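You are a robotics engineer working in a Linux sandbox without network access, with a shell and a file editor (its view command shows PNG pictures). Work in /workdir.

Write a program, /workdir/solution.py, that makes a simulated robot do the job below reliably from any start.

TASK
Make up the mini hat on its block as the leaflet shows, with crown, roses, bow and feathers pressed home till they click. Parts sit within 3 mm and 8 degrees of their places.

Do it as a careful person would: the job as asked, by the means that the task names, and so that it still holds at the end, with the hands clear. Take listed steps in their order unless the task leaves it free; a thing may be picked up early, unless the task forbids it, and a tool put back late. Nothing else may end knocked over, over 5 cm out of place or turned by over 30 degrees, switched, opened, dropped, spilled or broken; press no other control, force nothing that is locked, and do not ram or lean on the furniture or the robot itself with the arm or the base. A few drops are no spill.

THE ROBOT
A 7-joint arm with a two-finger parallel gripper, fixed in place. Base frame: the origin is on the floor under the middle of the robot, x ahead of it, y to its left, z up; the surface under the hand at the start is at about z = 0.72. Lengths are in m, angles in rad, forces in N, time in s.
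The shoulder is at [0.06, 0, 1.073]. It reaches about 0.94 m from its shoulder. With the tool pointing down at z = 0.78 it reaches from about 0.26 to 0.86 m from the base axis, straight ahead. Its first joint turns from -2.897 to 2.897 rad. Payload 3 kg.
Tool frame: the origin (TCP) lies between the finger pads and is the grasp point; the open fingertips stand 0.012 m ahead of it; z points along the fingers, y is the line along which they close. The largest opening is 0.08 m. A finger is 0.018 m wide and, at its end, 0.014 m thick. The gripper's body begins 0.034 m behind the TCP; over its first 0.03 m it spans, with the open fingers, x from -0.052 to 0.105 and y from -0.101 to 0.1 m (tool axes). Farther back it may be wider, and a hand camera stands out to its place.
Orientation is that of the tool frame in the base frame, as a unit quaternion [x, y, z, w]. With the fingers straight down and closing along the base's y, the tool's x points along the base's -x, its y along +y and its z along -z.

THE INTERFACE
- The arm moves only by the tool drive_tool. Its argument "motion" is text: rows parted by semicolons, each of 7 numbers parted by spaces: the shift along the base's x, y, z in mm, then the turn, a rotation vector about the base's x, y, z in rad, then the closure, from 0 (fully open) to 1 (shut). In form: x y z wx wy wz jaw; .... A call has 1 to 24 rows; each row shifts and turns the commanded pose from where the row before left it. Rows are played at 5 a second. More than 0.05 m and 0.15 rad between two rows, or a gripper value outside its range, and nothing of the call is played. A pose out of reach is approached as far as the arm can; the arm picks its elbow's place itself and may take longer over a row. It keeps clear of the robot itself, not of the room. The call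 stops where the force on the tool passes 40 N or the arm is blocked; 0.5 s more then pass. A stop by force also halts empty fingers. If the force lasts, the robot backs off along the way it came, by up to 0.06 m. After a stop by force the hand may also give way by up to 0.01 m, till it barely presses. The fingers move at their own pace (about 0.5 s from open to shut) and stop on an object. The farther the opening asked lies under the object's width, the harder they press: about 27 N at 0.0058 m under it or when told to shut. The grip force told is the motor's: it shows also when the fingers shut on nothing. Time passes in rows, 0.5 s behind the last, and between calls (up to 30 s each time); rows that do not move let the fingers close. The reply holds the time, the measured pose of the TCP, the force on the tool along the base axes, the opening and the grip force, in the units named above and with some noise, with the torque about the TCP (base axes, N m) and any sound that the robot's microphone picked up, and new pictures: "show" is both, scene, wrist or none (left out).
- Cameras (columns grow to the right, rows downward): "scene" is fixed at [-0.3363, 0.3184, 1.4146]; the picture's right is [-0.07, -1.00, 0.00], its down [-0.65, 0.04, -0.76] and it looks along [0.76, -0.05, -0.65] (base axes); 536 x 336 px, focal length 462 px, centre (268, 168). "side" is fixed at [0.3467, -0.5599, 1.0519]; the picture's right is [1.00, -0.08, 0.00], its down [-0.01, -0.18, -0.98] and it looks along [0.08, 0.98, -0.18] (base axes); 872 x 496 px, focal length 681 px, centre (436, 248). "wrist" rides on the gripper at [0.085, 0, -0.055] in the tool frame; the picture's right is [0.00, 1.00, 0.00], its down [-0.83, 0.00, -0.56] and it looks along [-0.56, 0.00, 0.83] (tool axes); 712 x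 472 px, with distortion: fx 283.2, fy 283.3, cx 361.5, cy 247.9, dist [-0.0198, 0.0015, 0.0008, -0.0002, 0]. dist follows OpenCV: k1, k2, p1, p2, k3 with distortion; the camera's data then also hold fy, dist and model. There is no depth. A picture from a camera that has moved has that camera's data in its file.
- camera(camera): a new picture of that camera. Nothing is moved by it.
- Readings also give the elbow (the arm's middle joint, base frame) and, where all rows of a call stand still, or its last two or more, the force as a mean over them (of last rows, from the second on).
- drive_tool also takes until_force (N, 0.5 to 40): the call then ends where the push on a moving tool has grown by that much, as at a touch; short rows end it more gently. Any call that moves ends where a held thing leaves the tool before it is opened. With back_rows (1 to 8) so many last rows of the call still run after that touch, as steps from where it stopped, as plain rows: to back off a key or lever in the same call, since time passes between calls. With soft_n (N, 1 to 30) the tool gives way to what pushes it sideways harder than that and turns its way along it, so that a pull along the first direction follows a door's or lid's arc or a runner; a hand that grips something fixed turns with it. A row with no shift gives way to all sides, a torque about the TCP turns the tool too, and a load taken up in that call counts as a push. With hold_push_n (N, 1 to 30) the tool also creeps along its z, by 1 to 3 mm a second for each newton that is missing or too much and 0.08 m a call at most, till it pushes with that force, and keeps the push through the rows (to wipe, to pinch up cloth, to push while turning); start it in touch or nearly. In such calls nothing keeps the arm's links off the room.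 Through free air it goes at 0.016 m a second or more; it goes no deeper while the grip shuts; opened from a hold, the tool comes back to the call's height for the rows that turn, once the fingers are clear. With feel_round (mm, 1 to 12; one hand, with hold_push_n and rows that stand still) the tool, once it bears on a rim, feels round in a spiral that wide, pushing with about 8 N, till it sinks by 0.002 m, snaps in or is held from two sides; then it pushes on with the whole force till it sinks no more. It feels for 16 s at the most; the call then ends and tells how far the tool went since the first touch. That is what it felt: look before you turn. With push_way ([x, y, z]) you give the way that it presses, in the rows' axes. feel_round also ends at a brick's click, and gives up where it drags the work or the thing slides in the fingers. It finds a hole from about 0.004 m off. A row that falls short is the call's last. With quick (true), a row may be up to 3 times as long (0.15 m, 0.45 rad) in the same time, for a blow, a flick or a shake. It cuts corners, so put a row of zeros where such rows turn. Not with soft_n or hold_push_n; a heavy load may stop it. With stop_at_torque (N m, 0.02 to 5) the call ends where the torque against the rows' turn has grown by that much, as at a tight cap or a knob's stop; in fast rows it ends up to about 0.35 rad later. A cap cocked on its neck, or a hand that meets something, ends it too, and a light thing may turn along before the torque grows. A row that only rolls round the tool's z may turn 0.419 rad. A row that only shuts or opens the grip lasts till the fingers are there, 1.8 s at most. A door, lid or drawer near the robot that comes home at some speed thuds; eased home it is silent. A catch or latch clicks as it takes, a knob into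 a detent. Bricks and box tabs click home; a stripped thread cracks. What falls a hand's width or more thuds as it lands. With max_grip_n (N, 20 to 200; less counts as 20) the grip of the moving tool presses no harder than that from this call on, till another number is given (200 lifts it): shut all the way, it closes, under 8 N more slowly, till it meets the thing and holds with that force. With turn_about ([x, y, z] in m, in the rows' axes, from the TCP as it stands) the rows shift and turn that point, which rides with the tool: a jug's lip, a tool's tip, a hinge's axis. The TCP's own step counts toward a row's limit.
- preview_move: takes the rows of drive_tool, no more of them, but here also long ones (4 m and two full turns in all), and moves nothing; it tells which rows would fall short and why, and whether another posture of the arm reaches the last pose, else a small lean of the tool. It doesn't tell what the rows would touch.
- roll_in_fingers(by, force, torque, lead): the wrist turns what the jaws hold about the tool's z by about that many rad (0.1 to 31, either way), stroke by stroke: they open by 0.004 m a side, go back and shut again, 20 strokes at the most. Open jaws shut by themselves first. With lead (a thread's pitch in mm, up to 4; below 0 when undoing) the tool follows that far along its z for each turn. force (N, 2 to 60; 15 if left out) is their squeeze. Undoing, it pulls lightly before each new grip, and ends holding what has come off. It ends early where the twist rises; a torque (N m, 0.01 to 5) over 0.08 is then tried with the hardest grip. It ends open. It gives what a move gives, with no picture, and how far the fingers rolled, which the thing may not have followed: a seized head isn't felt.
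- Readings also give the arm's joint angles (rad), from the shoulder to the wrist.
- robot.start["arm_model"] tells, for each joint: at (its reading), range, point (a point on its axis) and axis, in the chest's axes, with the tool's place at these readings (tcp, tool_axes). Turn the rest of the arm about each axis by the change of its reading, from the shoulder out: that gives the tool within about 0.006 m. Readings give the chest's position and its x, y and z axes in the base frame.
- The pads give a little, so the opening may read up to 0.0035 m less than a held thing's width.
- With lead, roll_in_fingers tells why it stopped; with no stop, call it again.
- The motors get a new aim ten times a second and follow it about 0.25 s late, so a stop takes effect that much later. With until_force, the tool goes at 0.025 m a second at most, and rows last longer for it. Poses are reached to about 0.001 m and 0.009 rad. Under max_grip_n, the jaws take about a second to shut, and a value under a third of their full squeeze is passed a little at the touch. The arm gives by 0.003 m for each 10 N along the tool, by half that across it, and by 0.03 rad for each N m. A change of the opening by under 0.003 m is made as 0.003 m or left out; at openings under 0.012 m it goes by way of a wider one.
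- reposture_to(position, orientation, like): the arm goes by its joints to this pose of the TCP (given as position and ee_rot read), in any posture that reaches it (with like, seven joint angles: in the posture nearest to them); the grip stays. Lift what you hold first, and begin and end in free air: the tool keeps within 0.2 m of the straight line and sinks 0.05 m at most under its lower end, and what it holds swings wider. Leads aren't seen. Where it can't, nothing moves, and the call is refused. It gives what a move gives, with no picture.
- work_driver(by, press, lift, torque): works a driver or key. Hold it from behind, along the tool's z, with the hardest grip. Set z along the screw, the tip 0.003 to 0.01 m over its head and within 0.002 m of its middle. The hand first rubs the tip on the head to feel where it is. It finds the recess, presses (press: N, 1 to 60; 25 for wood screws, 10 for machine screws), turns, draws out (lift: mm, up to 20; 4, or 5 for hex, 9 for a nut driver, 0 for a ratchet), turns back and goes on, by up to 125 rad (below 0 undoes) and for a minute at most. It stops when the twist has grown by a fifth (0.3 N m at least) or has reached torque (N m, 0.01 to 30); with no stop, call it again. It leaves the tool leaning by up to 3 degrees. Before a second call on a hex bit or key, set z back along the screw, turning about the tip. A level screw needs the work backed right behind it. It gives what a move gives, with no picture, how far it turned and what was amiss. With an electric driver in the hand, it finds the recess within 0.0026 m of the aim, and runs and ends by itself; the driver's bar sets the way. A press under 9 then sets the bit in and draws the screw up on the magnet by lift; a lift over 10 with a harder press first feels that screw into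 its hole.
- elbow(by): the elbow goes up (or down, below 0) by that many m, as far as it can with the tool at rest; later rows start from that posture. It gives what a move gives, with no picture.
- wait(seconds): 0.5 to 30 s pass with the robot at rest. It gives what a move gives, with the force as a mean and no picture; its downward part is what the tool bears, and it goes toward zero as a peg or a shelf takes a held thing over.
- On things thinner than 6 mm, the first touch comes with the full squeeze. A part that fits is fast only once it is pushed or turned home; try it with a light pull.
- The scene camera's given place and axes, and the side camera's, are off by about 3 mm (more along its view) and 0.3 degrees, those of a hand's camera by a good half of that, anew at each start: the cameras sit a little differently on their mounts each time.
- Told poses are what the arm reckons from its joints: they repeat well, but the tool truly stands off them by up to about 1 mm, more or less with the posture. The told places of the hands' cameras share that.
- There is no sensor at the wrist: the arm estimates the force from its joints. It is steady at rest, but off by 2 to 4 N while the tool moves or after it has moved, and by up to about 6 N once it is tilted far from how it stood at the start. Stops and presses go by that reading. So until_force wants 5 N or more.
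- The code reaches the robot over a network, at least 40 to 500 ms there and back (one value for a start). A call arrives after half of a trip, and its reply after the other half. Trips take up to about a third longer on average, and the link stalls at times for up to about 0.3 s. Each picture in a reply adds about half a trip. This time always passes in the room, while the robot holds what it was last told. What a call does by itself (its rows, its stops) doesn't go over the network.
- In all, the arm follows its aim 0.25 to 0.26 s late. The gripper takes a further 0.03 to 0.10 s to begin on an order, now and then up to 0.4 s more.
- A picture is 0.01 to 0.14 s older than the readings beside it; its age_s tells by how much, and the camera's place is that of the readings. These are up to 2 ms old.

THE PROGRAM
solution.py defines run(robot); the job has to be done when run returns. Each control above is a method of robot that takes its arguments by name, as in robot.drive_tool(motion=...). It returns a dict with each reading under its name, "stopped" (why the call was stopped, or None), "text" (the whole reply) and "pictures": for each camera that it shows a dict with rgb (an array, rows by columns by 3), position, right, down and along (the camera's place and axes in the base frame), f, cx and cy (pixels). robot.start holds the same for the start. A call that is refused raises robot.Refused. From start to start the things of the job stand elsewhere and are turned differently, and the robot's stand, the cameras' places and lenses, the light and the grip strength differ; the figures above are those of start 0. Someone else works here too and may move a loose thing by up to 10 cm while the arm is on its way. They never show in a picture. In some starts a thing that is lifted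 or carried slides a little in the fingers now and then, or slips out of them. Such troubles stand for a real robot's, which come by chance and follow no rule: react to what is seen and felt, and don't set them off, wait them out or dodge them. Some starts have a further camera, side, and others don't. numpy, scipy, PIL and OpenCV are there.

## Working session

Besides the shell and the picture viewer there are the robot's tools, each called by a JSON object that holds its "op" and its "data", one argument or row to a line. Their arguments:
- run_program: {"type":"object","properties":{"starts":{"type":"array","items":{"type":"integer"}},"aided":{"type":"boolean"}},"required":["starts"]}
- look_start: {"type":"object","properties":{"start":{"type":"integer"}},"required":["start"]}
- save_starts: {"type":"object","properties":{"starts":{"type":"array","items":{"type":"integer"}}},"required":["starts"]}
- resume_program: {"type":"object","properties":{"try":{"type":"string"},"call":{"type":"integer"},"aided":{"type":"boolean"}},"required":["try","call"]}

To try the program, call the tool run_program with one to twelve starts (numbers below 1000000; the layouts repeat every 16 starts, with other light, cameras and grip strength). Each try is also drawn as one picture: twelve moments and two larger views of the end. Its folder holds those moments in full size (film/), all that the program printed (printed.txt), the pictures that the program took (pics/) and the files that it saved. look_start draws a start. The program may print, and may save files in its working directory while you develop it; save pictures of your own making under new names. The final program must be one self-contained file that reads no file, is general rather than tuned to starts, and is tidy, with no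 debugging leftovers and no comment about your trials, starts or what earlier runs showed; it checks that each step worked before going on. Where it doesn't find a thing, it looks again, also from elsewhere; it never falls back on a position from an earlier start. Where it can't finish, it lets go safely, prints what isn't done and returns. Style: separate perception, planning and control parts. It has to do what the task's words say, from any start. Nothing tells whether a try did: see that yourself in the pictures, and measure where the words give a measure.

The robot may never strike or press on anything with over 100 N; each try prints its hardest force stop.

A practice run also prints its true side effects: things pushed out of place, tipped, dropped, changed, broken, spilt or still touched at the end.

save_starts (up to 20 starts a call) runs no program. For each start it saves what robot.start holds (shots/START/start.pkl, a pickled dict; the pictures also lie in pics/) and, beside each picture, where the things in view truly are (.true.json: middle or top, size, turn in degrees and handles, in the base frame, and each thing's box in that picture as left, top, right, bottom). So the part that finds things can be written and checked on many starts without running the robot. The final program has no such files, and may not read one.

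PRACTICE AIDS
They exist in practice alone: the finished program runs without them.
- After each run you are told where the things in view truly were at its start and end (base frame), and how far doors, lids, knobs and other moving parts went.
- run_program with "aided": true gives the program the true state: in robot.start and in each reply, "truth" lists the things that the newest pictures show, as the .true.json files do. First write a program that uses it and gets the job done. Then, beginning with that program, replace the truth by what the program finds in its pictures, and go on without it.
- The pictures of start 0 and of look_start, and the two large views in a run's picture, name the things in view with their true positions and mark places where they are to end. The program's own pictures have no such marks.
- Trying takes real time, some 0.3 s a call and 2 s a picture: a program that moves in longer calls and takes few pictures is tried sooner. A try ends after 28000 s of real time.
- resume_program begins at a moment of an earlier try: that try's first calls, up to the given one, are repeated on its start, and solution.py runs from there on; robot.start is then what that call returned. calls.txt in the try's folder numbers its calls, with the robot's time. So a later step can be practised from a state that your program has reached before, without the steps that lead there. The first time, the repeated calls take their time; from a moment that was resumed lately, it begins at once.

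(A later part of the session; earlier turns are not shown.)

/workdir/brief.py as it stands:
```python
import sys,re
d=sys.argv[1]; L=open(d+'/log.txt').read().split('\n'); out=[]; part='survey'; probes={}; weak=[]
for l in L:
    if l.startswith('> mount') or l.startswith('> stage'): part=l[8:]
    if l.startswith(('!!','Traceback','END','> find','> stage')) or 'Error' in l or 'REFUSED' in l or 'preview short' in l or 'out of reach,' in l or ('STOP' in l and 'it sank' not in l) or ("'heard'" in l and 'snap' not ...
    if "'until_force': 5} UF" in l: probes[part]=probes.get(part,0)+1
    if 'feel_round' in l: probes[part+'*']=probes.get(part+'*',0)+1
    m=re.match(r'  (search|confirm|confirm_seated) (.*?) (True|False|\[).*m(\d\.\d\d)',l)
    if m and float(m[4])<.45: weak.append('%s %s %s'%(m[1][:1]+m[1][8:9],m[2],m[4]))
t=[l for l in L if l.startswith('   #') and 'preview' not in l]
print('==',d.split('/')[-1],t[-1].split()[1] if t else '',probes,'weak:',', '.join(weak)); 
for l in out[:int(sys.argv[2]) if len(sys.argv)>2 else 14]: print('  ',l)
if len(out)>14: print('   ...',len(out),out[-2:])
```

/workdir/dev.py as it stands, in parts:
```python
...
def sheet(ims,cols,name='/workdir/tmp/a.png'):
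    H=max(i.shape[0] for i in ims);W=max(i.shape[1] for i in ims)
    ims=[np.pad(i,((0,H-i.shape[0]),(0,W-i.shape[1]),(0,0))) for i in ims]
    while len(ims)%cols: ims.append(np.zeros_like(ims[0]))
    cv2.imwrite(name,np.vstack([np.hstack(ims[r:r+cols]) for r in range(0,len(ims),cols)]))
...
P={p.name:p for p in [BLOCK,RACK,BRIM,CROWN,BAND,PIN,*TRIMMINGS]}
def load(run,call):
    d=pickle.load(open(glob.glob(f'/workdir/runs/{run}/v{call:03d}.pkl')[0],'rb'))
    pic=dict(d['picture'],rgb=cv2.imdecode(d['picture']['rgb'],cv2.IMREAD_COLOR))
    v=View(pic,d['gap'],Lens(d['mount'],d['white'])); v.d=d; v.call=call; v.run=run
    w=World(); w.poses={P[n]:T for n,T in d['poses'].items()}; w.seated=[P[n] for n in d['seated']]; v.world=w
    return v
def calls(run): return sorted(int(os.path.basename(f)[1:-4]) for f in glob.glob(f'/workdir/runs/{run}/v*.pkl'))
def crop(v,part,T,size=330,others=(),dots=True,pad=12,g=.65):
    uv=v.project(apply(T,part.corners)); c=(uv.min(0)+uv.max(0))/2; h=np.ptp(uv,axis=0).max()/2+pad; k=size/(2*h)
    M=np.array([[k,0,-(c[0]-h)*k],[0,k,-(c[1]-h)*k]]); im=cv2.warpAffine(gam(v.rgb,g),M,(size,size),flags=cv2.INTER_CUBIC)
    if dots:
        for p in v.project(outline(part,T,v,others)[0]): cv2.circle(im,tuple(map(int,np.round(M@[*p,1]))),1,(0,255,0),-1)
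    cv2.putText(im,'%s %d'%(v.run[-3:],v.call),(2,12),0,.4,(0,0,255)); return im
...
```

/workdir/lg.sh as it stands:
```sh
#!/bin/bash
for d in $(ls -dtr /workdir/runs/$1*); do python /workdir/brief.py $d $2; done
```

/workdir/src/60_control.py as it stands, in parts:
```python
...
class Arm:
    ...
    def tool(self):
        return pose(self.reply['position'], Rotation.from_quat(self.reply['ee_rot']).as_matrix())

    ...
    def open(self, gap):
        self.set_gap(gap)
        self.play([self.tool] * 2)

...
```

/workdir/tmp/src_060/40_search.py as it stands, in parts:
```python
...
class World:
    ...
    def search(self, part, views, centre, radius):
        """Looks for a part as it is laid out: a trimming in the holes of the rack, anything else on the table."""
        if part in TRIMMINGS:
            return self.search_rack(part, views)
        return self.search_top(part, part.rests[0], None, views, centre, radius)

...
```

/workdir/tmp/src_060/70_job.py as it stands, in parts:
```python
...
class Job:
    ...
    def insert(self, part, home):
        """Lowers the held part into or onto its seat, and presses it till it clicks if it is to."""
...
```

{"op": "run_program", "data": {
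  "starts": [256,257,258,259,260,261]
}}

```text
start 256: the program ran to its end; ended at 489 s after 313 calls; force stops 0; side effects: none; picture: runs/060_start256/film.png
truly, at the start (base frame, m): hat block middle [0.374, 0.213, 0.749], turned -43.0 degrees; straw hat brim middle [0.195, 0.391, 0.729], turned -80.0 degrees; hat band middle [0.275, 0.565, 0.726], turned 63.0 degrees; pearl hatpin middle [0.4, 0.526, 0.725], turned -23.0 degrees; straw hat crown middle [0.53, 0.323, 0.743], turned -170.0 degrees; hat feather middle [0.645, 0.273, 0.799], turned -43.0 degrees; hat rose middle [0.562, 0.104, 0.769], turned -43.0 degrees; hat rose middle [0.559, 0.189, 0.769], turned -43.0 degrees; hat rose middle [0.518, 0.145, 0.769], turned -43.0 degrees; hat bow middle [0.603, 0.149, 0.768], turned -43.0 degrees; hat feather middle [0.689, 0.232, 0.799], turned -43.0 degrees; trimmings block middle [0.601, 0.191, 0.742], turned -43.0 degrees; mini hat leaflet middle [0.579, 0.537, 0.853], turned -45.0 degrees
truly, at the end (base frame, m): hat block middle [0.374, 0.213, 0.749], turned -43.0 degrees; straw hat brim middle [0.373, 0.213, 0.757], turned 50.0 degrees; hat band middle [0.373, 0.213, 0.759], turned 1.0 degrees; pearl hatpin middle [0.373, 0.213, 0.79], turned -128.0 degrees; straw hat crown middle [0.373, 0.213, 0.775], turned 136.0 degrees; hat feather middle [0.327, 0.205, 0.798], turned 51.0 degrees; hat rose middle [0.351, 0.166, 0.767], turned 51.0 degrees; hat rose middle [0.395, 0.166, 0.767], turned 50.0 degrees; hat rose middle [0.423, 0.2, 0.767], turned 50.0 degrees; hat bow middle [0.416, 0.243, 0.766], turned -130.0 degrees; hat feather middle [0.382, 0.27, 0.798], turned 51.0 degrees; trimmings block middle [0.601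, 0.191, 0.742], turned -43.0 degrees; mini hat leaflet middle [0.579, 0.537, 0.853], turned -45.0 degrees
band: it slipped out of the fingers
The hat is made up.

start 257: the program ran to its end; ended at 488 s after 317 calls; force stops 0; side effects: none; picture: runs/060_start257/film.png
truly, at the start (base frame, m): hat block middle [0.425, 0.431, 0.749], turned -3.0 degrees; straw hat brim middle [0.207, 0.518, 0.729], turned 65.0 degrees; hat band middle [0.281, 0.736, 0.726], turned -78.0 degrees; pearl hatpin middle [0.376, 0.264, 0.725], turned 114.0 degrees; straw hat crown middle [0.309, 0.311, 0.743], turned 33.0 degrees; hat feather middle [0.617, 0.365, 0.799], turned -46.0 degrees; hat rose middle [0.523, 0.203, 0.769], turned -46.0 degrees; hat rose middle [0.525, 0.287, 0.769], turned -46.0 degrees; hat rose middle [0.482, 0.246, 0.769], turned -46.0 degrees; hat bow middle [0.566, 0.244, 0.768], turned -46.0 degrees; hat feather middle [0.658, 0.322, 0.799], turned -46.0 degrees; trimmings block middle [0.567, 0.286, 0.742], turned -46.0 degrees
truly, at the end (base frame, m): hat block middle [0.425, 0.431, 0.749], turned -3.0 degrees; straw hat brim middle [0.425, 0.43, 0.757], turned 49.0 degrees; hat band middle [0.425, 0.43, 0.759], turned -164.0 degrees; pearl hatpin middle [0.425, 0.43, 0.79], turned -115.0 degrees; straw hat crown middle [0.425, 0.43, 0.775], turned 21.0 degrees; hat feather middle [0.435, 0.487, 0.798], turned 49.0 degrees; hat rose middle [0.403, 0.383, 0.767], turned 48.0 degrees; hat rose middle [0.446, 0.383, 0.767], turned 49.0 degrees; hat rose middle [0.475, 0.416, 0.767], turned 50.0 degrees; hat bow middle [0.468, 0.459, 0.766], turned -132.0 degrees; hat feather middle [0.38, 0.423, 0.798], turned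 50.0 degrees; mini hat leaflet middle [0.559, 0.621, 0.853], turned -46.0 degrees; trimmings block middle [0.567, 0.286, 0.742], turned -46.0 degrees
The hat is made up.

start 258: the program ran to its end; ended at 536 s after 324 calls; force stops 0; side effects: none; picture: runs/060_start258/film.png
truly, at the start (base frame, m): hat block middle [0.316, 0.468, 0.749], turned -165.0 degrees; straw hat brim middle [0.046, 0.618, 0.729], turned -139.0 degrees; hat band middle [0.122, 0.494, 0.726], turned 72.0 degrees; pearl hatpin middle [0.229, 0.315, 0.725], turned 39.0 degrees; straw hat crown middle [0.185, 0.388, 0.743], turned 73.0 degrees; hat feather middle [0.499, 0.42, 0.799], turned -50.0 degrees; hat rose middle [0.395, 0.263, 0.769], turned -50.0 degrees; hat rose middle [0.402, 0.348, 0.769], turned -50.0 degrees; hat rose middle [0.356, 0.309, 0.769], turned -50.0 degrees; hat bow middle [0.441, 0.302, 0.768], turned -50.0 degrees; hat feather middle [0.537, 0.374, 0.799], turned -50.0 degrees; trimmings block middle [0.444, 0.344, 0.742], turned -50.0 degrees
truly, at the end (base frame, m): hat block middle [0.316, 0.468, 0.749], turned -165.0 degrees; straw hat brim middle [0.317, 0.468, 0.757], turned 60.0 degrees; hat band middle [0.317, 0.468, 0.759], turned 12.0 degrees; pearl hatpin middle [0.318, 0.469, 0.79], turned 77.0 degrees; straw hat crown middle [0.317, 0.468, 0.775], turned 44.0 degrees; hat feather middle [0.274, 0.453, 0.798], turned 60.0 degrees; hat rose middle [0.304, 0.418, 0.767], turned 59.0 degrees; hat rose middle [0.347, 0.425, 0.767], turned 60.0 degrees; hat rose middle [0.369, 0.463, 0.767], turned 61.0 degrees; hat bow middle [0.354, 0.505, 0.766], turned -121.0 degrees; hat feather middle [0.317, 0.526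, 0.798], turned 60.0 degrees; trimmings block middle [0.444, 0.345, 0.742], turned -50.0 degrees; mini hat leaflet middle [0.478, 0.653, 0.853], turned -45.0 degrees
pin: it slipped out of the fingers
The hat is made up.

start 259: the program ran to its end; ended at 438 s after 298 calls; force stops 0; side effects: none; picture: runs/060_start259/film.png
truly, at the start (base frame, m): hat block middle [0.446, 0.291, 0.749], turned 160.0 degrees; straw hat brim middle [0.158, 0.485, 0.729], turned 160.0 degrees; hat band middle [0.28, 0.34, 0.726], turned -177.0 degrees; pearl hatpin middle [0.54, 0.381, 0.725], turned 144.0 degrees; straw hat crown middle [0.344, 0.441, 0.743], turned -12.0 degrees; hat feather middle [0.607, 0.245, 0.799], turned -42.0 degrees; hat rose middle [0.527, 0.075, 0.769], turned -42.0 degrees; hat rose middle [0.522, 0.16, 0.769], turned -42.0 degrees; hat rose middle [0.482, 0.115, 0.769], turned -42.0 degrees; hat bow middle [0.567, 0.12, 0.768], turned -42.0 degrees; hat feather middle [0.652, 0.205, 0.799], turned -42.0 degrees; trimmings block middle [0.564, 0.163, 0.742], turned -42.0 degrees; mini hat leaflet middle [0.596, 0.532, 0.853], turned -45.0 degrees
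truly, at the end (base frame, m): hat block middle [0.446, 0.291, 0.749], turned 160.0 degrees; straw hat brim middle [0.445, 0.291, 0.757], turned 36.0 degrees; hat band middle [0.445, 0.29, 0.759], turned 99.0 degrees; pearl hatpin middle [0.445, 0.291, 0.79], turned -116.0 degrees; straw hat crown middle [0.445, 0.291, 0.775], turned -51.0 degrees; hat feather middle [0.399, 0.294, 0.798], turned 36.0 degrees; hat rose middle [0.412, 0.25, 0.767], turned 36.0 degrees; hat rose middle [0.455, 0.24, 0.767], turned 37.0 degrees; hat rose middle [0.491, 0.265, 0.767], turned 38.0 degrees; hat bow middle [0.494, 0.309, 0.766], turned -144.0 degrees; hat feather middle [0.468, 0.344, 0.798], turned 35.0 degrees; trimmings block middle [0.564, 0.163, 0.742], turned -42.0 degrees; mini hat leaflet middle [0.596, 0.532, 0.853], turned -45.0 degrees
The hat is made up.

start 260: the program ran to its end; ended at 573 s after 327 calls; force stops 0; side effects: none; picture: runs/060_start260/film.png
truly, at the start (base frame, m): hat block middle [0.362, 0.442, 0.749], turned 82.0 degrees; straw hat brim middle [0.155, 0.55, 0.729], turned -90.0 degrees; hat band middle [0.257, 0.692, 0.726], turned -168.0 degrees; pearl hatpin middle [0.551, 0.194, 0.725], turned -65.0 degrees; straw hat crown middle [0.287, 0.317, 0.743], turned -145.0 degrees; hat feather middle [0.542, 0.384, 0.799], turned -41.0 degrees; hat rose middle [0.464, 0.213, 0.769], turned -41.0 degrees; hat rose middle [0.458, 0.298, 0.769], turned -41.0 degrees; hat rose middle [0.419, 0.253, 0.769], turned -41.0 degrees; hat bow middle [0.503, 0.259, 0.768], turned -41.0 degrees; hat feather middle [0.587, 0.345, 0.799], turned -41.0 degrees; trimmings block middle [0.5, 0.301, 0.742], turned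 -41.0 degrees; mini hat leaflet middle [0.571, 0.596, 0.853], turned -45.0 degrees
truly, at the end (base frame, m): hat block middle [0.362, 0.442, 0.749], turned 82.0 degrees; straw hat brim middle [0.361, 0.442, 0.757], turned 24.0 degrees; hat band middle [0.361, 0.442, 0.759], turned 80.0 degrees; pearl hatpin middle [0.361, 0.442, 0.79], turned -127.0 degrees; straw hat crown middle [0.361, 0.442, 0.775], turned -136.0 degrees; hat feather middle [0.317, 0.455, 0.798], turned 23.0 degrees; hat rose middle [0.321, 0.41, 0.767], turned 24.0 degrees; hat rose middle [0.36, 0.39, 0.767], turned 48.0 degrees; hat rose middle [0.4, 0.408, 0.767], turned 24.0 degrees; hat bow middle [0.413, 0.45, 0.766], turned -155.0 degrees; hat feather middle [0.395, 0.49, 0.798], turned 25.0 degrees; trimmings block middle [0.5, 0.3, 0.742], turned -41.0 degrees; mini hat leaflet middle [0.571, 0.596, 0.853], turned -45.0 degrees
The hat is made up.

start 261: the program ran to its end; ended at 457 s after 313 calls; force stops 0; side effects: none; picture: runs/060_start261/film.png
truly, at the start (base frame, m): hat block middle [0.194, 0.453, 0.749], turned 126.0 degrees; straw hat brim middle [-0.032, 0.419, 0.729], turned 19.0 degrees; hat band middle [0.022, 0.6, 0.726], turned 105.0 degrees; pearl hatpin middle [0.308, 0.378, 0.725], turned -28.0 degrees; straw hat crown middle [0.249, 0.596, 0.743], turned 56.0 degrees; hat feather middle [0.361, 0.625, 0.799], turned 22.0 degrees; hat rose middle [0.476, 0.477, 0.769], turned 22.0 degrees; hat rose middle [0.398, 0.511, 0.769], turned 22.0 degrees; hat rose middle [0.42, 0.455, 0.769], turned 22.0 degrees; hat bow middle [0.454, 0.533, 0.768], turned 22.0 degrees; hat feather middle [0.416, 0.647, 0.799], turned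 22.0 degrees
truly, at the end (base frame, m): hat block middle [0.194, 0.453, 0.749], turned 126.0 degrees; straw hat brim middle [0.194, 0.452, 0.757], turned 76.0 degrees; hat band middle [0.194, 0.452, 0.759], turned 61.0 degrees; pearl hatpin middle [0.194, 0.452, 0.79], turned -103.0 degrees; straw hat crown middle [0.194, 0.452, 0.775], turned 27.0 degrees; hat feather middle [0.156, 0.425, 0.798], turned 76.0 degrees; hat rose middle [0.195, 0.4, 0.767], turned 75.0 degrees; hat rose middle [0.234, 0.419, 0.767], turned 76.0 degrees; hat rose middle [0.245, 0.462, 0.767], turned 76.0 degrees; hat bow middle [0.219, 0.498, 0.766], turned 76.0 degrees; hat feather middle [0.178, 0.508, 0.798], turned 74.0 degrees; trimmings block middle [0.415, 0.549, 0.742], turned 22.0 degrees; mini hat leaflet middle [0.18, 0.789, 0.853], turned 0.0 degrees
The hat is made up.
```

```bash
cd /workdir && ./lg.sh 060; grep -v "^   #" runs/060_start260/log.txt | grep -A14 "> mount pink" | cut -c1-210
```

```text
== 060_start259 438s {'yellow rose': 1} weak: 
   > stage pin
   !! The hat is made up.
   END cpu 43s views 61 calls 298
== 060_start261 457s {} weak: c left feather 0.44
   > stage pin
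   !! The hat is made up.
   END cpu 43s views 61 calls 313
== 060_start256 489s {'bow': 1} weak: 
   #120 185s [315.7 415.0 848.3 y5 l0] g0.0 q0.22   STOP stopped in row 6: the held thing left the tool; the commanded pose is now the measured one {'heard': 'thud'}
   !! band: it slipped out of the fingers
   > find band
   !! The hat is made up.
   END cpu 40s views 63 calls 313
== 060_start257 488s {'bow': 1} weak: cs pin 0.42
   > stage pin
   !! The hat is made up.
   END cpu 44s views 64 calls 317
== 060_start258 536s {} weak: cs pin 0.42
   > stage pin
   #289 475s [145.6 525.3 926.2 y-29 l41] g0.0 q-0.03   STOP stopped in row 3: the held thing left the tool; the commanded pose is now the measured one {'heard': 'thud'}
   !! pin: it slipped out of the fingers
   > find pin
   !! The hat is made up.
   END cpu 47s views 66 calls 324
== 060_start260 573s {'bow': 2, 'right feather': 3} weak: c right feather 0.34, cs right feather 0.39
   > stage pin
   !! The hat is made up.
   END cpu 42s views 61 calls 327
> mount pink rose
  plan pink rose cost 0.5 h[ 0.  0. 11.] grip [0. 0. 6.] at [457.1 298.1 781.0 y12 l0] to [363.2 389.1 779.1 y64 l0] (0.6s)
> take pink rose
  confirm pink rose True [457.0 297.9 764.0 y-41.0 t0.0] m0.58(s0.60 c0.93 n57)  (0.1s)
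  held pink rose m0.17(s0.27 c0.39 n64) d[ 0.  -0.1 10. ] r[ 0.  0. -0.]; m0.69(s0.84 c0.68 n62) d[-0.1  0.1  0. ] r[ 1.1 -1.3 -0.1]; 
> line_up pink rose
  held pink rose m0.22(s0.36 c0.40 n64) d[-0.  -0.  10.2] r[ 0.  0. -0.]; m0.72(s0.80 c0.81 n62) d[-0.  -0.1  0. ] r[ 0.9 -0.9  0. ]; 
  confirm brim True [362.5 441.5 748.0 y25.8 t0.3] m0.60(s0.71 c0.70 n258)  (0.1s)
> insert pink rose
  find_hole [-0.1  0.2 -0. ] (0.0s)
> release
  confirm_seated pink rose True [363.3 390.0 762.9 y25.7 t0.4] off [0.2 0.5 0.9] m0.60(s0.60 c0.98 n58)  (0.1s)
> mount yellow rose
  plan yellow rose cost 0.5 h[ 0.  0. 11.] grip [0. 0. 6.] at [418.7 252.0 781.0 y59 l0] to [402.7 408.4 779.2 y111 l0] (0.8s)
> take yellow rose
```

View /workdir/runs/060_start260/film.png

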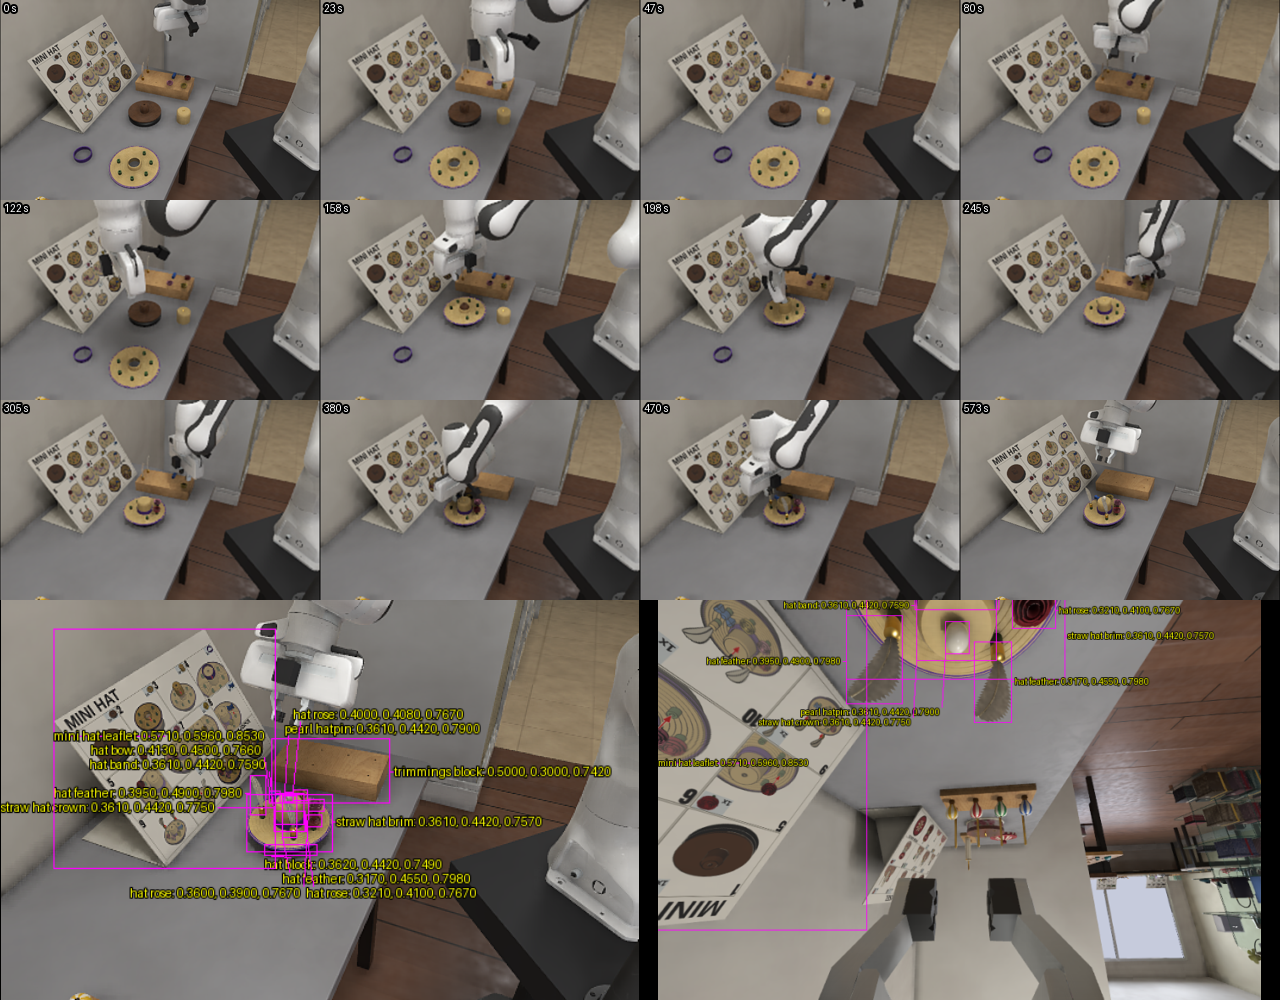

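```bash
cd /workdir && grep -A42 "> mount pink" runs/060_start260/log.txt | grep "^   #" | cut -c1-150; grep -A45 "> mount right feather" runs/060_start260/log.txt | cut -c1-190; cat > tmp/r1.py <<'E'
import sys; sys.path.insert(0,'/workdir')
from dev import *
run='060_start260'; ims=[]
for c in calls(run):
    v=load(run,c); S=v.d['seated']
    if 'red rose' in S and 'yellow rose' not in S and len(ims)<6:
        p=P['pink rose']; T=v.tool@v.d['in_hand'] if v.d['held']=='pink rose' else v.world.poses[p]
        ims.append(crop(v,p,T,300,dots=False))
sheet(ims,6)
E
python tmp/r1.py
```

```text
   #154 270s [322.7 407.3 831.0 y14 l0] F [0.4, -1.2, -0.4] g33.3 q0.09    
   #155 271s [457.5 297.6 830.8 y12 l1] F [-0.7, -1.0, 0.9] g41.4 q-0.03    
   #156 272s [457.2 297.9 830.8 y12 l0] F [-0.7, -1.3, 0.8] g41.4 q-0.03  {'show': 'wrist'}  
   #157 274s [456.8 297.8 821.4 y12 l0] F [-0.5, -1.9, 1.2] g41.4 q-0.03    
   #158 277s [457.2 298.1 784.6 y12 l0] F [-0.5, -1.2, 1.9] g41.4 q-0.04  {'until_force': 7}  
   #159 278s [456.9 297.5 780.9 y12 l0] F [0.2, -1.2, 2.3] g41.4 q-0.05  {'until_force': 7}  
   #160 280s [456.9 297.6 781.1 y12 l0] F [0.1, -1.3, 2.1] g25.8 q-0.05    
   #161 282s [457.5 297.9 791.3 y12 l0] F [0.3, -1.2, -0.1] g25.8 q-0.06  {'until_force': 5}  
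   #162 283s [456.8 297.6 810.7 y12 l0] F [0.9, -1.5, 1.2] g25.8 q-0.06    
   #163 284s [456.9 297.7 810.6 y12 l0] F [0.7, -1.2, 0.9] g25.8 q-0.06  {'show': 'wrist'}  
   #164 286s [456.6 298.0 830.4 y12 l0] F [-0.5, 0.1, 0.3] g25.8 q-0.07    
   #165 288s [362.8 388.7 831.0 y64 l1] F [0.8, -1.0, 0.8] g25.8 q0.21    
   #166 290s [363.8 389.1 804.6 y64 l0] F [-0.5, -0.7, 1.4] g25.8 q0.18    
   #167 291s [363.8 388.9 804.7 y64 l0] F [-0.7, -0.5, 1.2] g25.8 q0.18  {'show': 'wrist'}  
   #168 293s [363.1 389.0 794.2 y64 l0] F [-0.1, 0.0, 1.4] g25.8 q0.17  {'until_force': 5}  
   #169 296s [363.1 389.4 781.4 y63 l0] F [0.1, -0.9, 1.9] g25.8 q0.16  {'until_force': 5}  
   #170 297s [363.1 389.6 778.7 y63 l0] F [1.2, -0.1, 3.1] g25.8 q0.16  {'until_force': 7}  {'heard': 'snap'}
   #171 298s [362.7 389.6 777.6 y63 l1] F [0.0, -0.8, 0.4] g32.7 q0.15    
   #172 300s [363.0 389.1 827.6 y63 l1] F [-0.3, -1.7, -0.5] g32.7 q0.21    
   #173 301s [363.0 389.3 827.9 y63 l1] F [-0.1, -1.6, -0.1] g32.7 q0.21  {'show': 'wrist'}  
   #175 304s [362.9 389.6 830.9 y63 l1] F [0.1, -1.5, -0.4] g32.7 q0.21    
   #176 305s [418.6 252.1 831.2 y59 l0] F [-0.1, -1.6, 0.2] g40.8 q0.11    
   #177 306s [418.4 252.0 831.3 y59 l0] F [-0.1, -1.2, 0.0] g40.8 q0.11  {'show': 'wrist'}  
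   #178 308s [418.1 252.0 820.4 y59 l0] F [0.2, -0.9, 1.1] g40.8 q0.06    
   #179 311s [417.4 252.7 785.2 y59 l0] F [1.1, -1.0, 3.0] g40.8 q0.03  {'until_force': 7}  
   #180 313s [417.9 251.0 781.3 y59 l0] F [0.8, 0.0, 1.9] g40.8 q0.04  {'until_force': 7}  
   #181 314s [418.1 251.0 781.5 y59 l0] F [1.1, 0.1, 2.0] g25.2 q0.04    
> mount right feather
> withdraw
   #248 428s [313.5 450.9 963.0 y144 l1] F [0.3, -0.3, -0.7] g13.5 q0.43    
   #249 429s [313.4 451.1 963.1 y144 l1] F [0.2, -1.1, 0.1] g13.5 q0.20 reposture_to   
   #250 431s [313.4 451.1 963.0 y144 l1] F [0.2, -1.2, 0.0] g13.5 q0.20 reposture_to   
   #251 432s [313.4 451.1 963.0 y144 l1] F [0.1, -1.2, 0.1] g13.5 q0.20 reposture_to   
   #252 433s [313.4 451.1 963.0 y144 l1] F [0.1, -1.3, 0.2] g13.5 q0.20 reposture_to   
   #253 435s [313.4 451.1 963.0 y144 l1] F [0.3, -1.4, 0.1] g13.5 q0.20 reposture_to   
  plan right feather cost 0.3 h[ 3.  0. 52.] grip [0. 0. 0.] at [584.4 347.6 816.0 y104 l0] to [391.0 487.3 814.5 y149 l0] (0.0s)
> take right feather
   #255 438s [584.2 347.1 962.8 y104 l0] F [-0.7, -0.6, -0.4] g16.5 q-0.05    
   #256 440s [584.6 348.2 865.8 y105 l0] F [1.1, -0.3, 1.7] g16.5 q-0.06    
   #257 441s [584.7 348.2 865.8 y105 l0] F [0.9, -0.8, 1.2] g16.5 q-0.06  {'show': 'wrist'}  
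  confirm right feather True [580.4 348.1 764.0 y-38.4 t0.0] m0.34(s0.67 c0.25 n90)  (0.1s)
   #258 442s [582.9 346.4 856.6 y104 l0] F [0.4, -0.2, 1.7] g16.5 q-0.06    
   #259 445s [583.4 346.7 819.7 y104 l0] F [0.1, -0.6, 2.6] g16.5 q-0.05  {'until_force': 7}  
   #260 447s [583.3 346.4 816.7 y103 l0] F [0.1, -0.9, 2.3] g16.5 q-0.04  {'until_force': 7}  
   #261 448s [583.3 346.4 816.7 y103 l0] F [0.2, -0.6, 2.6] g2.4 q-0.04    
   #262 450s [583.3 346.6 826.4 y103 l0] F [-0.1, -1.4, 0.1] g2.4 q-0.04  {'until_force': 5}  
   #263 452s [583.4 346.3 845.7 y104 l0] F [0.4, -0.3, 0.0] g2.4 q-0.07    
   #264 453s [583.4 346.3 845.5 y104 l0] F [0.5, -0.1, 0.1] g2.4 q-0.07  {'show': 'wrist'}  
  held right feather m0.24(s0.34 c0.50 n37) d[-0.2  0.2  6.2] r[-0.2 -0.4 -0.1]; m0.60(s0.70 c0.74 n39) d[-0.  -0.  -0.5] r[-0.7 -0.2  0. ]; 
> line_up right feather
   #265 454s [583.0 346.0 865.5 y104 l0] F [0.5, 0.2, -0.2] g2.4 q-0.07    
   #266 457s [391.9 488.4 866.2 y148 l0] F [1.1, -1.0, 1.2] g2.4 q0.22    
   #267 458s [391.7 487.5 840.2 y149 l0] F [0.5, -0.4, 1.7] g2.4 q0.21    
   #268 459s [391.6 487.3 840.3 y149 l1] F [0.4, -0.2, 1.5] g2.4 q0.21  {'show': 'wrist'}  
  held right feather m0.35(s0.51 c0.46 n37) d[-0.1  0.1  8.3] r[ 0.  -0.2  0. ]; m0.65(s0.74 c0.76 n39) d[-0.  -0.  -0.2] r[-0.2  0.3  0.1]; 
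  confirm brim True [363.1 441.6 747.9 y25.2 t0.3] m0.54(s0.65 c0.68 n181)  (0.1s)
> insert right feather
   #269 461s [391.7 487.4 830.1 y149 l1] F [0.4, -0.2, 1.9] g2.4 q0.21  {'until_force': 5}  
   #270 464s [391.3 488.3 821.7 y149 l0] F [-0.1, -0.3, 2.0] g2.4 q0.20  {'until_force': 5} UF 
   #271 465s [391.6 487.6 829.0 y149 l0] F [-0.4, 0.4, 0.6] g2.4 q0.20    
   #272 467s [392.8 488.9 825.3 y149 l1] F [-0.7, -0.4, 1.6] g2.4 q0.21  {'until_force': 5}  
   #273 469s [391.9 488.0 821.3 y148 l1] F [-0.5, -0.3, 2.8] g2.4 q0.21  {'until_force': 5} UF 
   #274 470s [392.6 487.4 829.4 y149 l1] F [-1.1, -0.2, 0.3] g2.4 q0.21    
   #275 471s [393.9 488.1 825.3 y149 l1] F [-0.2, -0.8, 2.1] g2.4 q0.21  {'until_force': 5}  
   #276 473s [392.5 488.5 822.6 y149 l0] F [-0.2, -1.7, 3.0] g2.4 q0.21  {'until_force': 5} UF 
   #277 474s [392.4 488.6 829.8 y149 l0] F [0.3, -0.5, 0.5] g2.4 q0.21    
   #278 476s [390.5 487.1 826.4 y149 l1] F [0.8, -1.0, 1.7] g2.4 q0.22  {'until_force': 5}  
   #279 478s [391.1 486.5 817.3 y149 l1] F [1.2, 0.1, 2.4] g2.4 q0.21  {'until_force': 5}  
  find_hole [-0.7 -1.4 -0. ] (0.0s)
   #280 479s [391.1 487.0 815.8 y149 l0] F [0.6, 0.2, 4.3] g2.4 q0.21  {'until_force': 7}  
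   #281 481s [391.4 487.7 814.6 y149 l0] F [1.1, -0.2, 3.0] g2.4 q0.21  {'until_force': 8} UF {'heard': 'snap'}
> release
   #282 482s [390.8 486.8 814.5 y149 l0] F [0.6, 0.1, 1.4] g13.5 q0.21    
```

View /workdir/tmp/a.png

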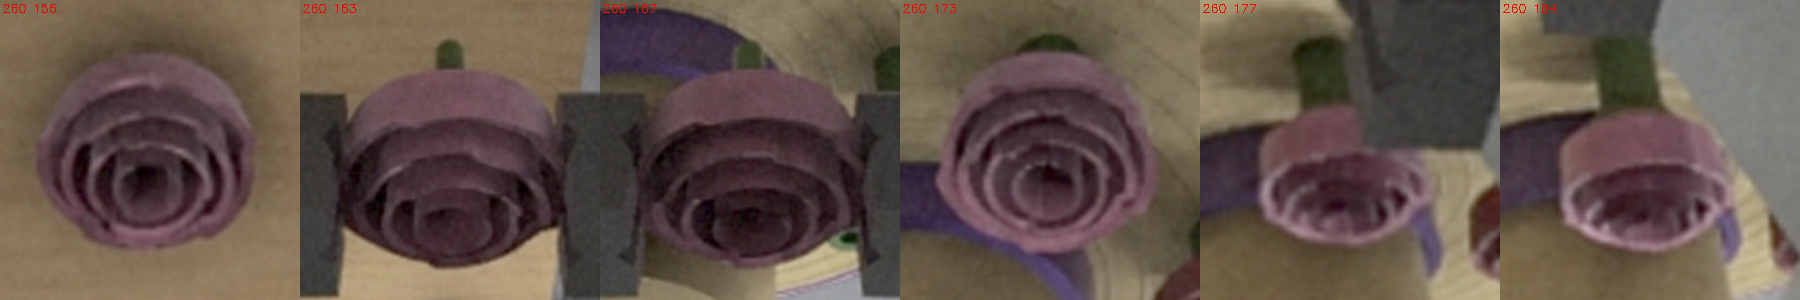

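{"op": "run_program", "data": {
  "starts": [262,263,264,265,266,267]
}}

```text
start 262: the program ran to its end; ended at 449 s after 312 calls; force stops 0; side effects: none; picture: runs/061_start262/film.png
truly, at the start (base frame, m): hat block middle [0.457, -0.017, 0.749], turned 89.0 degrees; straw hat brim middle [0.483, 0.339, 0.729], turned 60.0 degrees; hat band middle [0.658, 0.221, 0.726], turned -73.0 degrees; pearl hatpin middle [0.673, 0.005, 0.725], turned 5.0 degrees; straw hat crown middle [0.629, 0.115, 0.743], turned -92.0 degrees; hat feather middle [0.672, -0.139, 0.799], turned -78.0 degrees; hat rose middle [0.507, -0.228, 0.769], turned -78.0 degrees; hat rose middle [0.554, -0.157, 0.769], turned -78.0 degrees; hat rose middle [0.495, -0.169, 0.769], turned -78.0 degrees; hat bow middle [0.566, -0.215, 0.768], turned -78.0 degrees; hat feather middle [0.685, -0.198, 0.799], turned -78.0 degrees; trimmings block middle [0.589, -0.18, 0.742], turned -78.0 degrees; mini hat leaflet middle [0.843, 0.04, 0.853], turned -91.0 degrees
truly, at the end (base frame, m): hat block middle [0.457, -0.017, 0.749], turned 89.0 degrees; straw hat brim middle [0.458, -0.018, 0.757], turned 12.0 degrees; hat band middle [0.457, -0.018, 0.759], turned -91.0 degrees; pearl hatpin middle [0.458, -0.018, 0.79], turned -152.0 degrees; straw hat crown middle [0.458, -0.018, 0.775], turned -141.0 degrees; hat feather middle [0.5, 0.022, 0.798], turned 12.0 degrees; hat rose middle [0.411, -0.041, 0.767], turned 12.0 degrees; hat rose middle [0.446, -0.068, 0.767], turned 12.0 degrees; hat rose middle [0.489, -0.06, 0.767], turned 11.0 degrees; hat bow middle [0.509, -0.021, 0.766], turned -173.0 degrees; hat feather middle [0.417, 0.004, 0.798],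 turned 13.0 degrees; trimmings block middle [0.588, -0.18, 0.742], turned -78.0 degrees; mini hat leaflet middle [0.843, 0.04, 0.853], turned -91.0 degrees
The hat is made up.

start 263: the program ran to its end; ended at 528 s after 331 calls; force stops 0; side effects: none; picture: runs/061_start263/film.png
truly, at the start (base frame, m): hat block middle [0.377, 0.398, 0.749], turned 132.0 degrees; straw hat brim middle [0.218, 0.556, 0.729], turned 54.0 degrees; hat band middle [0.387, 0.744, 0.726], turned -93.0 degrees; pearl hatpin middle [0.407, 0.293, 0.725], turned 115.0 degrees; straw hat crown middle [0.489, 0.537, 0.743], turned -49.0 degrees; hat feather middle [0.604, 0.332, 0.799], turned -24.0 degrees; hat rose middle [0.58, 0.146, 0.769], turned -24.0 degrees; hat rose middle [0.55, 0.225, 0.769], turned -24.0 degrees; hat rose middle [0.525, 0.17, 0.769], turned -24.0 degrees; hat bow middle [0.605, 0.201, 0.768], turned -24.0 degrees; hat feather middle [0.659, 0.308, 0.799], turned -24.0 degrees; trimmings block middle [0.589, 0.24, 0.742], turned -24.0 degrees
truly, at the end (base frame, m): hat block middle [0.377, 0.398, 0.749], turned 132.0 degrees; straw hat brim middle [0.378, 0.398, 0.757], turned 51.0 degrees; hat band middle [0.378, 0.398, 0.759], turned -56.0 degrees; pearl hatpin middle [0.378, 0.398, 0.79], turned -114.0 degrees; straw hat crown middle [0.378, 0.398, 0.775], turned 16.0 degrees; hat feather middle [0.332, 0.39, 0.798], turned 52.0 degrees; hat rose middle [0.357, 0.351, 0.767], turned 50.0 degrees; hat rose middle [0.401, 0.351, 0.767], turned 51.0 degrees; hat rose middle [0.428, 0.385, 0.767], turned 51.0 degrees; hat bow middle [0.42, 0.428, 0.766], turned 51.0 degrees; hat feather middle [0.387, 0.455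, 0.798], turned 50.0 degrees; trimmings block middle [0.589, 0.24, 0.742], turned -24.0 degrees; mini hat leaflet middle [0.647, 0.603, 0.853], turned -43.0 degrees
The hat is made up.

start 264: the program ran to its end; ended at 517 s after 310 calls; force stops 0; side effects: none; picture: runs/061_start264/film.png
truly, at the start (base frame, m): hat block middle [0.429, 0.314, 0.749], turned -166.0 degrees; straw hat brim middle [0.212, 0.423, 0.729], turned 31.0 degrees; hat band middle [0.293, 0.715, 0.726], turned 165.0 degrees; pearl hatpin middle [0.474, 0.094, 0.725], turned -122.0 degrees; straw hat crown middle [0.342, 0.529, 0.743], turned -64.0 degrees; hat feather middle [0.66, 0.312, 0.799], turned -53.0 degrees; hat rose middle [0.549, 0.161, 0.769], turned -53.0 degrees; hat rose middle [0.561, 0.245, 0.769], turned -53.0 degrees; hat rose middle [0.513, 0.209, 0.769], turned -53.0 degrees; hat bow middle [0.597, 0.197, 0.768], turned -53.0 degrees; hat feather middle [0.697, 0.264, 0.799], turned -53.0 degrees; little balloon middle [0.039, 0.619, 0.763], turned -45.0 degrees; little balloon middle [0.081, 0.661, 0.763], turned -45.0 degrees; little balloon middle [0.124, 0.704, 0.763], turned -45.0 degrees; brass pole middle [-0.005, 0.663, 0.788], turned -45.0 degrees
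truly, at the end (base frame, m): hat block middle [0.429, 0.314, 0.749], turned -166.0 degrees; straw hat brim middle [0.428, 0.315, 0.757], turned 41.0 degrees; hat band middle [0.427, 0.315, 0.759], turned 86.0 degrees; pearl hatpin middle [0.428, 0.315, 0.79], turned -112.0 degrees; straw hat crown middle [0.428, 0.315, 0.775], turned -144.0 degrees; hat feather middle [0.446, 0.37, 0.798], turned 39.0 degrees; hat rose middle [0.399, 0.272, 0.767], turned 41.0 degrees; hat rose middle [0.442, 0.265, 0.767], turned 65.0 degrees; hat rose middle [0.475, 0.293, 0.767], turned 41.0 degrees; hat bow middle [0.475, 0.337, 0.766], turned -139.0 degrees; hat feather middle [0.382, 0.314, 0.798], turned 41.0 degrees; trimmings block middle [0.603, 0.239, 0.742], turned -53.0 degrees; mini hat leaflet middle [0.615, 0.575, 0.853], turned -45.0 degrees
The hat is made up.

start 265: the program ran to its end; ended at 453 s after 321 calls; force stops 0; side effects: none; picture: runs/061_start265/film.png
truly, at the start (base frame, m): hat block middle [0.089, 0.654, 0.749], turned -180.0 degrees; straw hat brim middle [-0.103, 0.616, 0.729], turned -28.0 degrees; hat band middle [0.102, 0.529, 0.726], turned 131.0 degrees; pearl hatpin middle [0.337, 0.795, 0.725], turned 66.0 degrees; straw hat crown middle [0.207, 0.559, 0.743], turned 66.0 degrees; hat feather middle [0.297, 0.697, 0.799], turned 13.0 degrees; hat rose middle [0.39, 0.534, 0.769], turned 13.0 degrees; hat rose middle [0.317, 0.579, 0.769], turned 13.0 degrees; hat rose middle [0.331, 0.52, 0.769], turned 13.0 degrees; hat bow middle [0.376, 0.592, 0.768], turned 13.0 degrees; hat feather middle [0.355, 0.711, 0.799], turned 13.0 degrees; little balloon middle [-0.31, 0.565, 0.763], turned 0.0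 degrees; little balloon middle [-0.31, 0.625, 0.763], turned 0.0 degrees; brass pole middle [-0.372, 0.565, 0.788], turned 0.0 degrees; brass pole middle [-0.372, 0.625, 0.788], turned 0.0 degrees; little balloon middle [-0.31, 0.685, 0.763], turned 0.0 degrees
truly, at the end (base frame, m): hat block middle [0.089, 0.654, 0.749], turned -180.0 degrees; straw hat brim middle [0.09, 0.653, 0.757], turned 42.0 degrees; hat band middle [0.089, 0.653, 0.759], turned 82.0 degrees; pearl hatpin middle [0.09, 0.653, 0.79], turned -77.0 degrees; straw hat crown middle [0.09, 0.653, 0.775], turned 92.0 degrees; hat feather middle [0.107, 0.708, 0.798], turned 42.0 degrees; hat rose middle [0.061, 0.61, 0.767], turned 42.0 degrees; hat rose middle [0.105, 0.603, 0.767], turned 42.0 degrees; hat rose middle [0.138, 0.632, 0.767], turned 42.0 degrees; hat bow middle [0.137, 0.676, 0.766], turned -139.0 degrees; hat feather middle [0.044, 0.652, 0.798], turned 42.0 degrees; mini hat leaflet middle [0.144, 0.938, 0.853], turned 3.0 degrees; trimmings block middle [0.34, 0.614, 0.742], turned 13.0 degrees
pin: it slipped out of the fingers
The hat is made up.

start 266: the program ran to its end; ended at 579 s after 311 calls; force stops 0; side effects: none; picture: runs/061_start266/film.png
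truly, at the start (base frame, m): hat block middle [0.229, 0.363, 0.749], turned 42.0 degrees; straw hat brim middle [0.075, 0.528, 0.729], turned 62.0 degrees; hat band middle [0.185, 0.644, 0.726], turned -71.0 degrees; pearl hatpin middle [0.411, 0.524, 0.725], turned -145.0 degrees; straw hat crown middle [0.367, 0.452, 0.743], turned -118.0 degrees; hat feather middle [0.456, 0.407, 0.799], turned -46.0 degrees; hat rose middle [0.362, 0.244, 0.769], turned -46.0 degrees; hat rose middle [0.364, 0.329, 0.769], turned -46.0 degrees; hat rose middle [0.321, 0.288, 0.769], turned -46.0 degrees; hat bow middle [0.406, 0.286, 0.768], turned -46.0 degrees; hat feather middle [0.498, 0.363, 0.799], turned -46.0 degrees; little balloon middle [-0.138, 0.725, 0.763], turned -45.0 degrees; little balloon middle [-0.096, 0.767, 0.763], turned -45.0 degrees; brass pole middle [-0.182, 0.769, 0.788], turned -45.0 degrees; little balloon middle [-0.053, 0.81, 0.763], turned -45.0 degrees; brass pole middle [-0.139, 0.811, 0.788], turned -45.0 degrees
truly, at the end (base frame, m): hat block middle [0.229, 0.363, 0.749], turned 42.0 degrees; straw hat brim middle [0.229, 0.362, 0.757], turned 80.0 degrees; hat band middle [0.229, 0.361, 0.759], turned -80.0 degrees; pearl hatpin middle [0.229, 0.362, 0.79], turned -70.0 degrees; straw hat crown middle [0.229, 0.362, 0.775], turned -141.0 degrees; hat feather middle [0.194, 0.332, 0.798], turned 80.0 degrees; hat rose middle [0.234, 0.31, 0.767], turned 80.0 degrees; hat rose middle [0.272, 0.332, 0.767], turned 80.0 degrees; hat rose middle [0.279, 0.376, 0.767], turned 81.0 degrees; hat bow middle [0.251, 0.409, 0.766], turned -100.0 degrees; hat feather middle [0.208, 0.416, 0.798], turned 80.0 degrees; trimmings block middle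 [0.407, 0.328, 0.742], turned -46.0 degrees; mini hat leaflet middle [0.425, 0.688, 0.853], turned -44.0 degrees
The hat is made up.

start 267: the program ran to its end; ended at 496 s after 326 calls; force stops 0; side effects: none; picture: runs/061_start267/film.png
truly, at the start (base frame, m): hat block middle [0.431, 0.328, 0.749], turned -75.0 degrees; straw hat brim middle [0.295, 0.498, 0.729], turned -51.0 degrees; hat band middle [0.527, 0.515, 0.726], turned 125.0 degrees; pearl hatpin middle [0.714, 0.362, 0.725], turned -97.0 degrees; straw hat crown middle [0.282, 0.684, 0.743], turned 74.0 degrees; hat feather middle [0.645, 0.294, 0.799], turned -36.0 degrees; hat rose middle [0.581, 0.118, 0.769], turned -36.0 degrees; hat rose middle [0.568, 0.202, 0.769], turned -36.0 degrees; hat rose middle [0.533, 0.154, 0.769], turned -36.0 degrees; hat bow middle [0.617, 0.167, 0.768], turned -36.0 degrees; hat feather middle [0.694, 0.259, 0.799], turned -36.0 degrees; trimmings block middle [0.61, 0.208, 0.742], turned -36.0 degrees
truly, at the end (base frame, m): hat block middle [0.431, 0.328, 0.749], turned -75.0 degrees; straw hat brim middle [0.43, 0.328, 0.757], turned 43.0 degrees; hat band middle [0.43, 0.327, 0.759], turned 123.0 degrees; pearl hatpin middle [0.431, 0.328, 0.79], turned -137.0 degrees; straw hat crown middle [0.43, 0.328, 0.775], turned -62.0 degrees; hat feather middle [0.447, 0.383, 0.798], turned 41.0 degrees; hat rose middle [0.403, 0.284, 0.767], turned 43.0 degrees; hat rose middle [0.446, 0.278, 0.767], turned 43.0 degrees; hat rose middle [0.479, 0.308, 0.767], turned 44.0 degrees; hat bow middle [0.476, 0.352, 0.766], turned -137.0 degrees; hat feather middle [0.384, 0.325, 0.798], turned 42.0 degrees; trimmings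 block middle [0.61, 0.208, 0.742], turned -36.0 degrees; mini hat leaflet middle [0.65, 0.607, 0.853], turned -45.0 degrees
The hat is made up.
```

```bash
cd /workdir && ./lg.sh 061
```

```text
== 061_start265 453s {} weak: c left feather 0.30, cs pin 0.35
   #4 preview short: row 2, 3, 4 (row 2: the arm would meet the robot's body; short by 0.003 m and 0.052 rad; another posture of the arm reaches the last pose)
   #47 preview short: row 1 (row 1: the arm would meet the robot's body; short by 0.069 m and 0.122 rad; another posture of the arm reaches the last pose)
   > stage pin
   #288 405s [-135.4 554.1 742.5 y26 l16] g0.0 q-0.04  {'until_force': 6} STOP stopped in row 8: the held thing left the tool; the commanded pose is now the measured one
   !! pin: it slipped out of the fingers
   > find pin
   !! The hat is made up.
   END cpu 44s views 63 calls 321
== 061_start262 449s {'pink rose': 1, 'left feather': 2} weak: c right feather 0.43, cs pin 0.38
   > stage pin
   !! The hat is made up.
   END cpu 49s views 64 calls 312
== 061_start267 496s {'yellow rose': 1} weak: c right feather 0.43, c pin 0.28, cs pin 0.42
   > stage pin
   > find pin
   !! The hat is made up.
   END cpu 53s views 67 calls 326
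== 061_start264 517s {} weak: c brim 0.07
   > find brim
   > stage pin
   !! The hat is made up.
   END cpu 49s views 65 calls 310
== 061_start263 528s {} weak: c pin 0.28, cs left feather 0.43, cs pin 0.41
   > stage pin
   > find pin
   > stage band
   !! The hat is made up.
   END cpu 54s views 67 calls 331
== 061_start266 579s {'pink rose': 2, 'bow': 1} weak: c left feather 0.40, cs left feather 0.42, c pin 0.28
   > stage pin
   > find pin
   !! The hat is made up.
   END cpu 59s views 64 calls 311
```

```bash
cd /workdir && ls runs/061_start264 | grep -v "^v[0-9]" ; cat > tmp/r2.py <<'E'
import re,glob,collections,numpy as np
R=collections.defaultdict(list)
for f in sorted(glob.glob('/workdir/runs/0[46]*/log.txt')):
    L=open(f).read().split('\n')
    for i,l in enumerate(L):
        m=re.match(r'  confirm (\w+) rose True \[(\S+) (\S+) 76\S+ y(\S+)',l)
        if m and L[i-1].endswith("{'show': 'wrist'}  ") and any('> take' in x for x in L[i-6:i]):
            t=re.search(r'\[(\S+) (\S+) \S+ y(\S+) l(\S+)\]',L[i-1]); yaw=float(t[3])+np.degrees(np.arctan2(float(t[2]),float(t[1])-60))
            g=[float(x) for x in re.findall(r' g(\d+\.\d)',' '.join(L[i+1:i+8]))]
            R[int(round((yaw-float(m[4]))/15)*15%180)].append((min(g),m[1][0],f.split('/')[-2][-3:],t[4]))
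for k in sorted(R): print(k,len(R[k]),'gap %.1f..%.1f med %.1f'%(min(x[0] for x in R[k]),max(x[0] for x in R[k]),np.median([x[0] for x in R[k]])),[x for x in R[k] if x[2] in('260','264') and x[1]=='p'], [x[1]+x[2] for x in R[k]] if k==90 else '')
E
python tmp/r2.py; python - <<'E'
import json,glob
d=json.load(open(glob.glob('/workdir/shots/0/pics/*scene*.true.json')[0])); print(d.keys()); print([t for t in d['things'] if 'rose' in t['name']][0])
E
```

```text
calls.txt
film
film.png
log.txt
pics
printed.txt
solution.py
world.pkl
0 2 gap 26.2..26.2 med 26.2 [] 
45 40 gap 25.2..25.8 med 25.4 [] 
75 5 gap 25.4..25.9 med 25.5 [] 
90 46 gap 25.7..26.4 med 26.0 [(25.8, 'p', '260', '0'), (26.0, 'p', '264', '0')] ['prt7', 'yrt7', 'prt2', 'pt10', 'pt12', 'pt13', 'prt2', 'p114', 'p116', 'p117', 'p122', 'p123', 'p125', 'p124', 'p124', 'p125', 'p126', 'p208', 'p209', 'p210', 'p211', 'p212', 'p213', 'p214', 'p216', 'p217', 'p218', 'p219', 'p220', 'p221', 'p222', 'p223', 'p233', 'p236', 'p256', 'p257', 'p258', 'p259', 'p260', 'p261', 'p262', 'p263', 'p264', 'p265', 'p266', 'p267']
105 4 gap 25.5..25.7 med 25.6 [] 
120 8 gap 25.7..26.2 med 26.0 [] 
135 47 gap 25.2..25.7 med 25.5 [] 
150 2 gap 26.0..26.0 med 26.0 [] 
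165 4 gap 25.3..25.6 med 25.5 [] 
dict_keys(['time_s', 'things'])
{'name': 'hat rose', 'centre': [0.562, 0.104, 0.769], 'size': [0.027, 0.027, 0.028], 'yaw': -43.0, 'tilt': 0, 'foot_top_z': [0.755, 0.783], 'box': [324, 118, 336, 128]}
```

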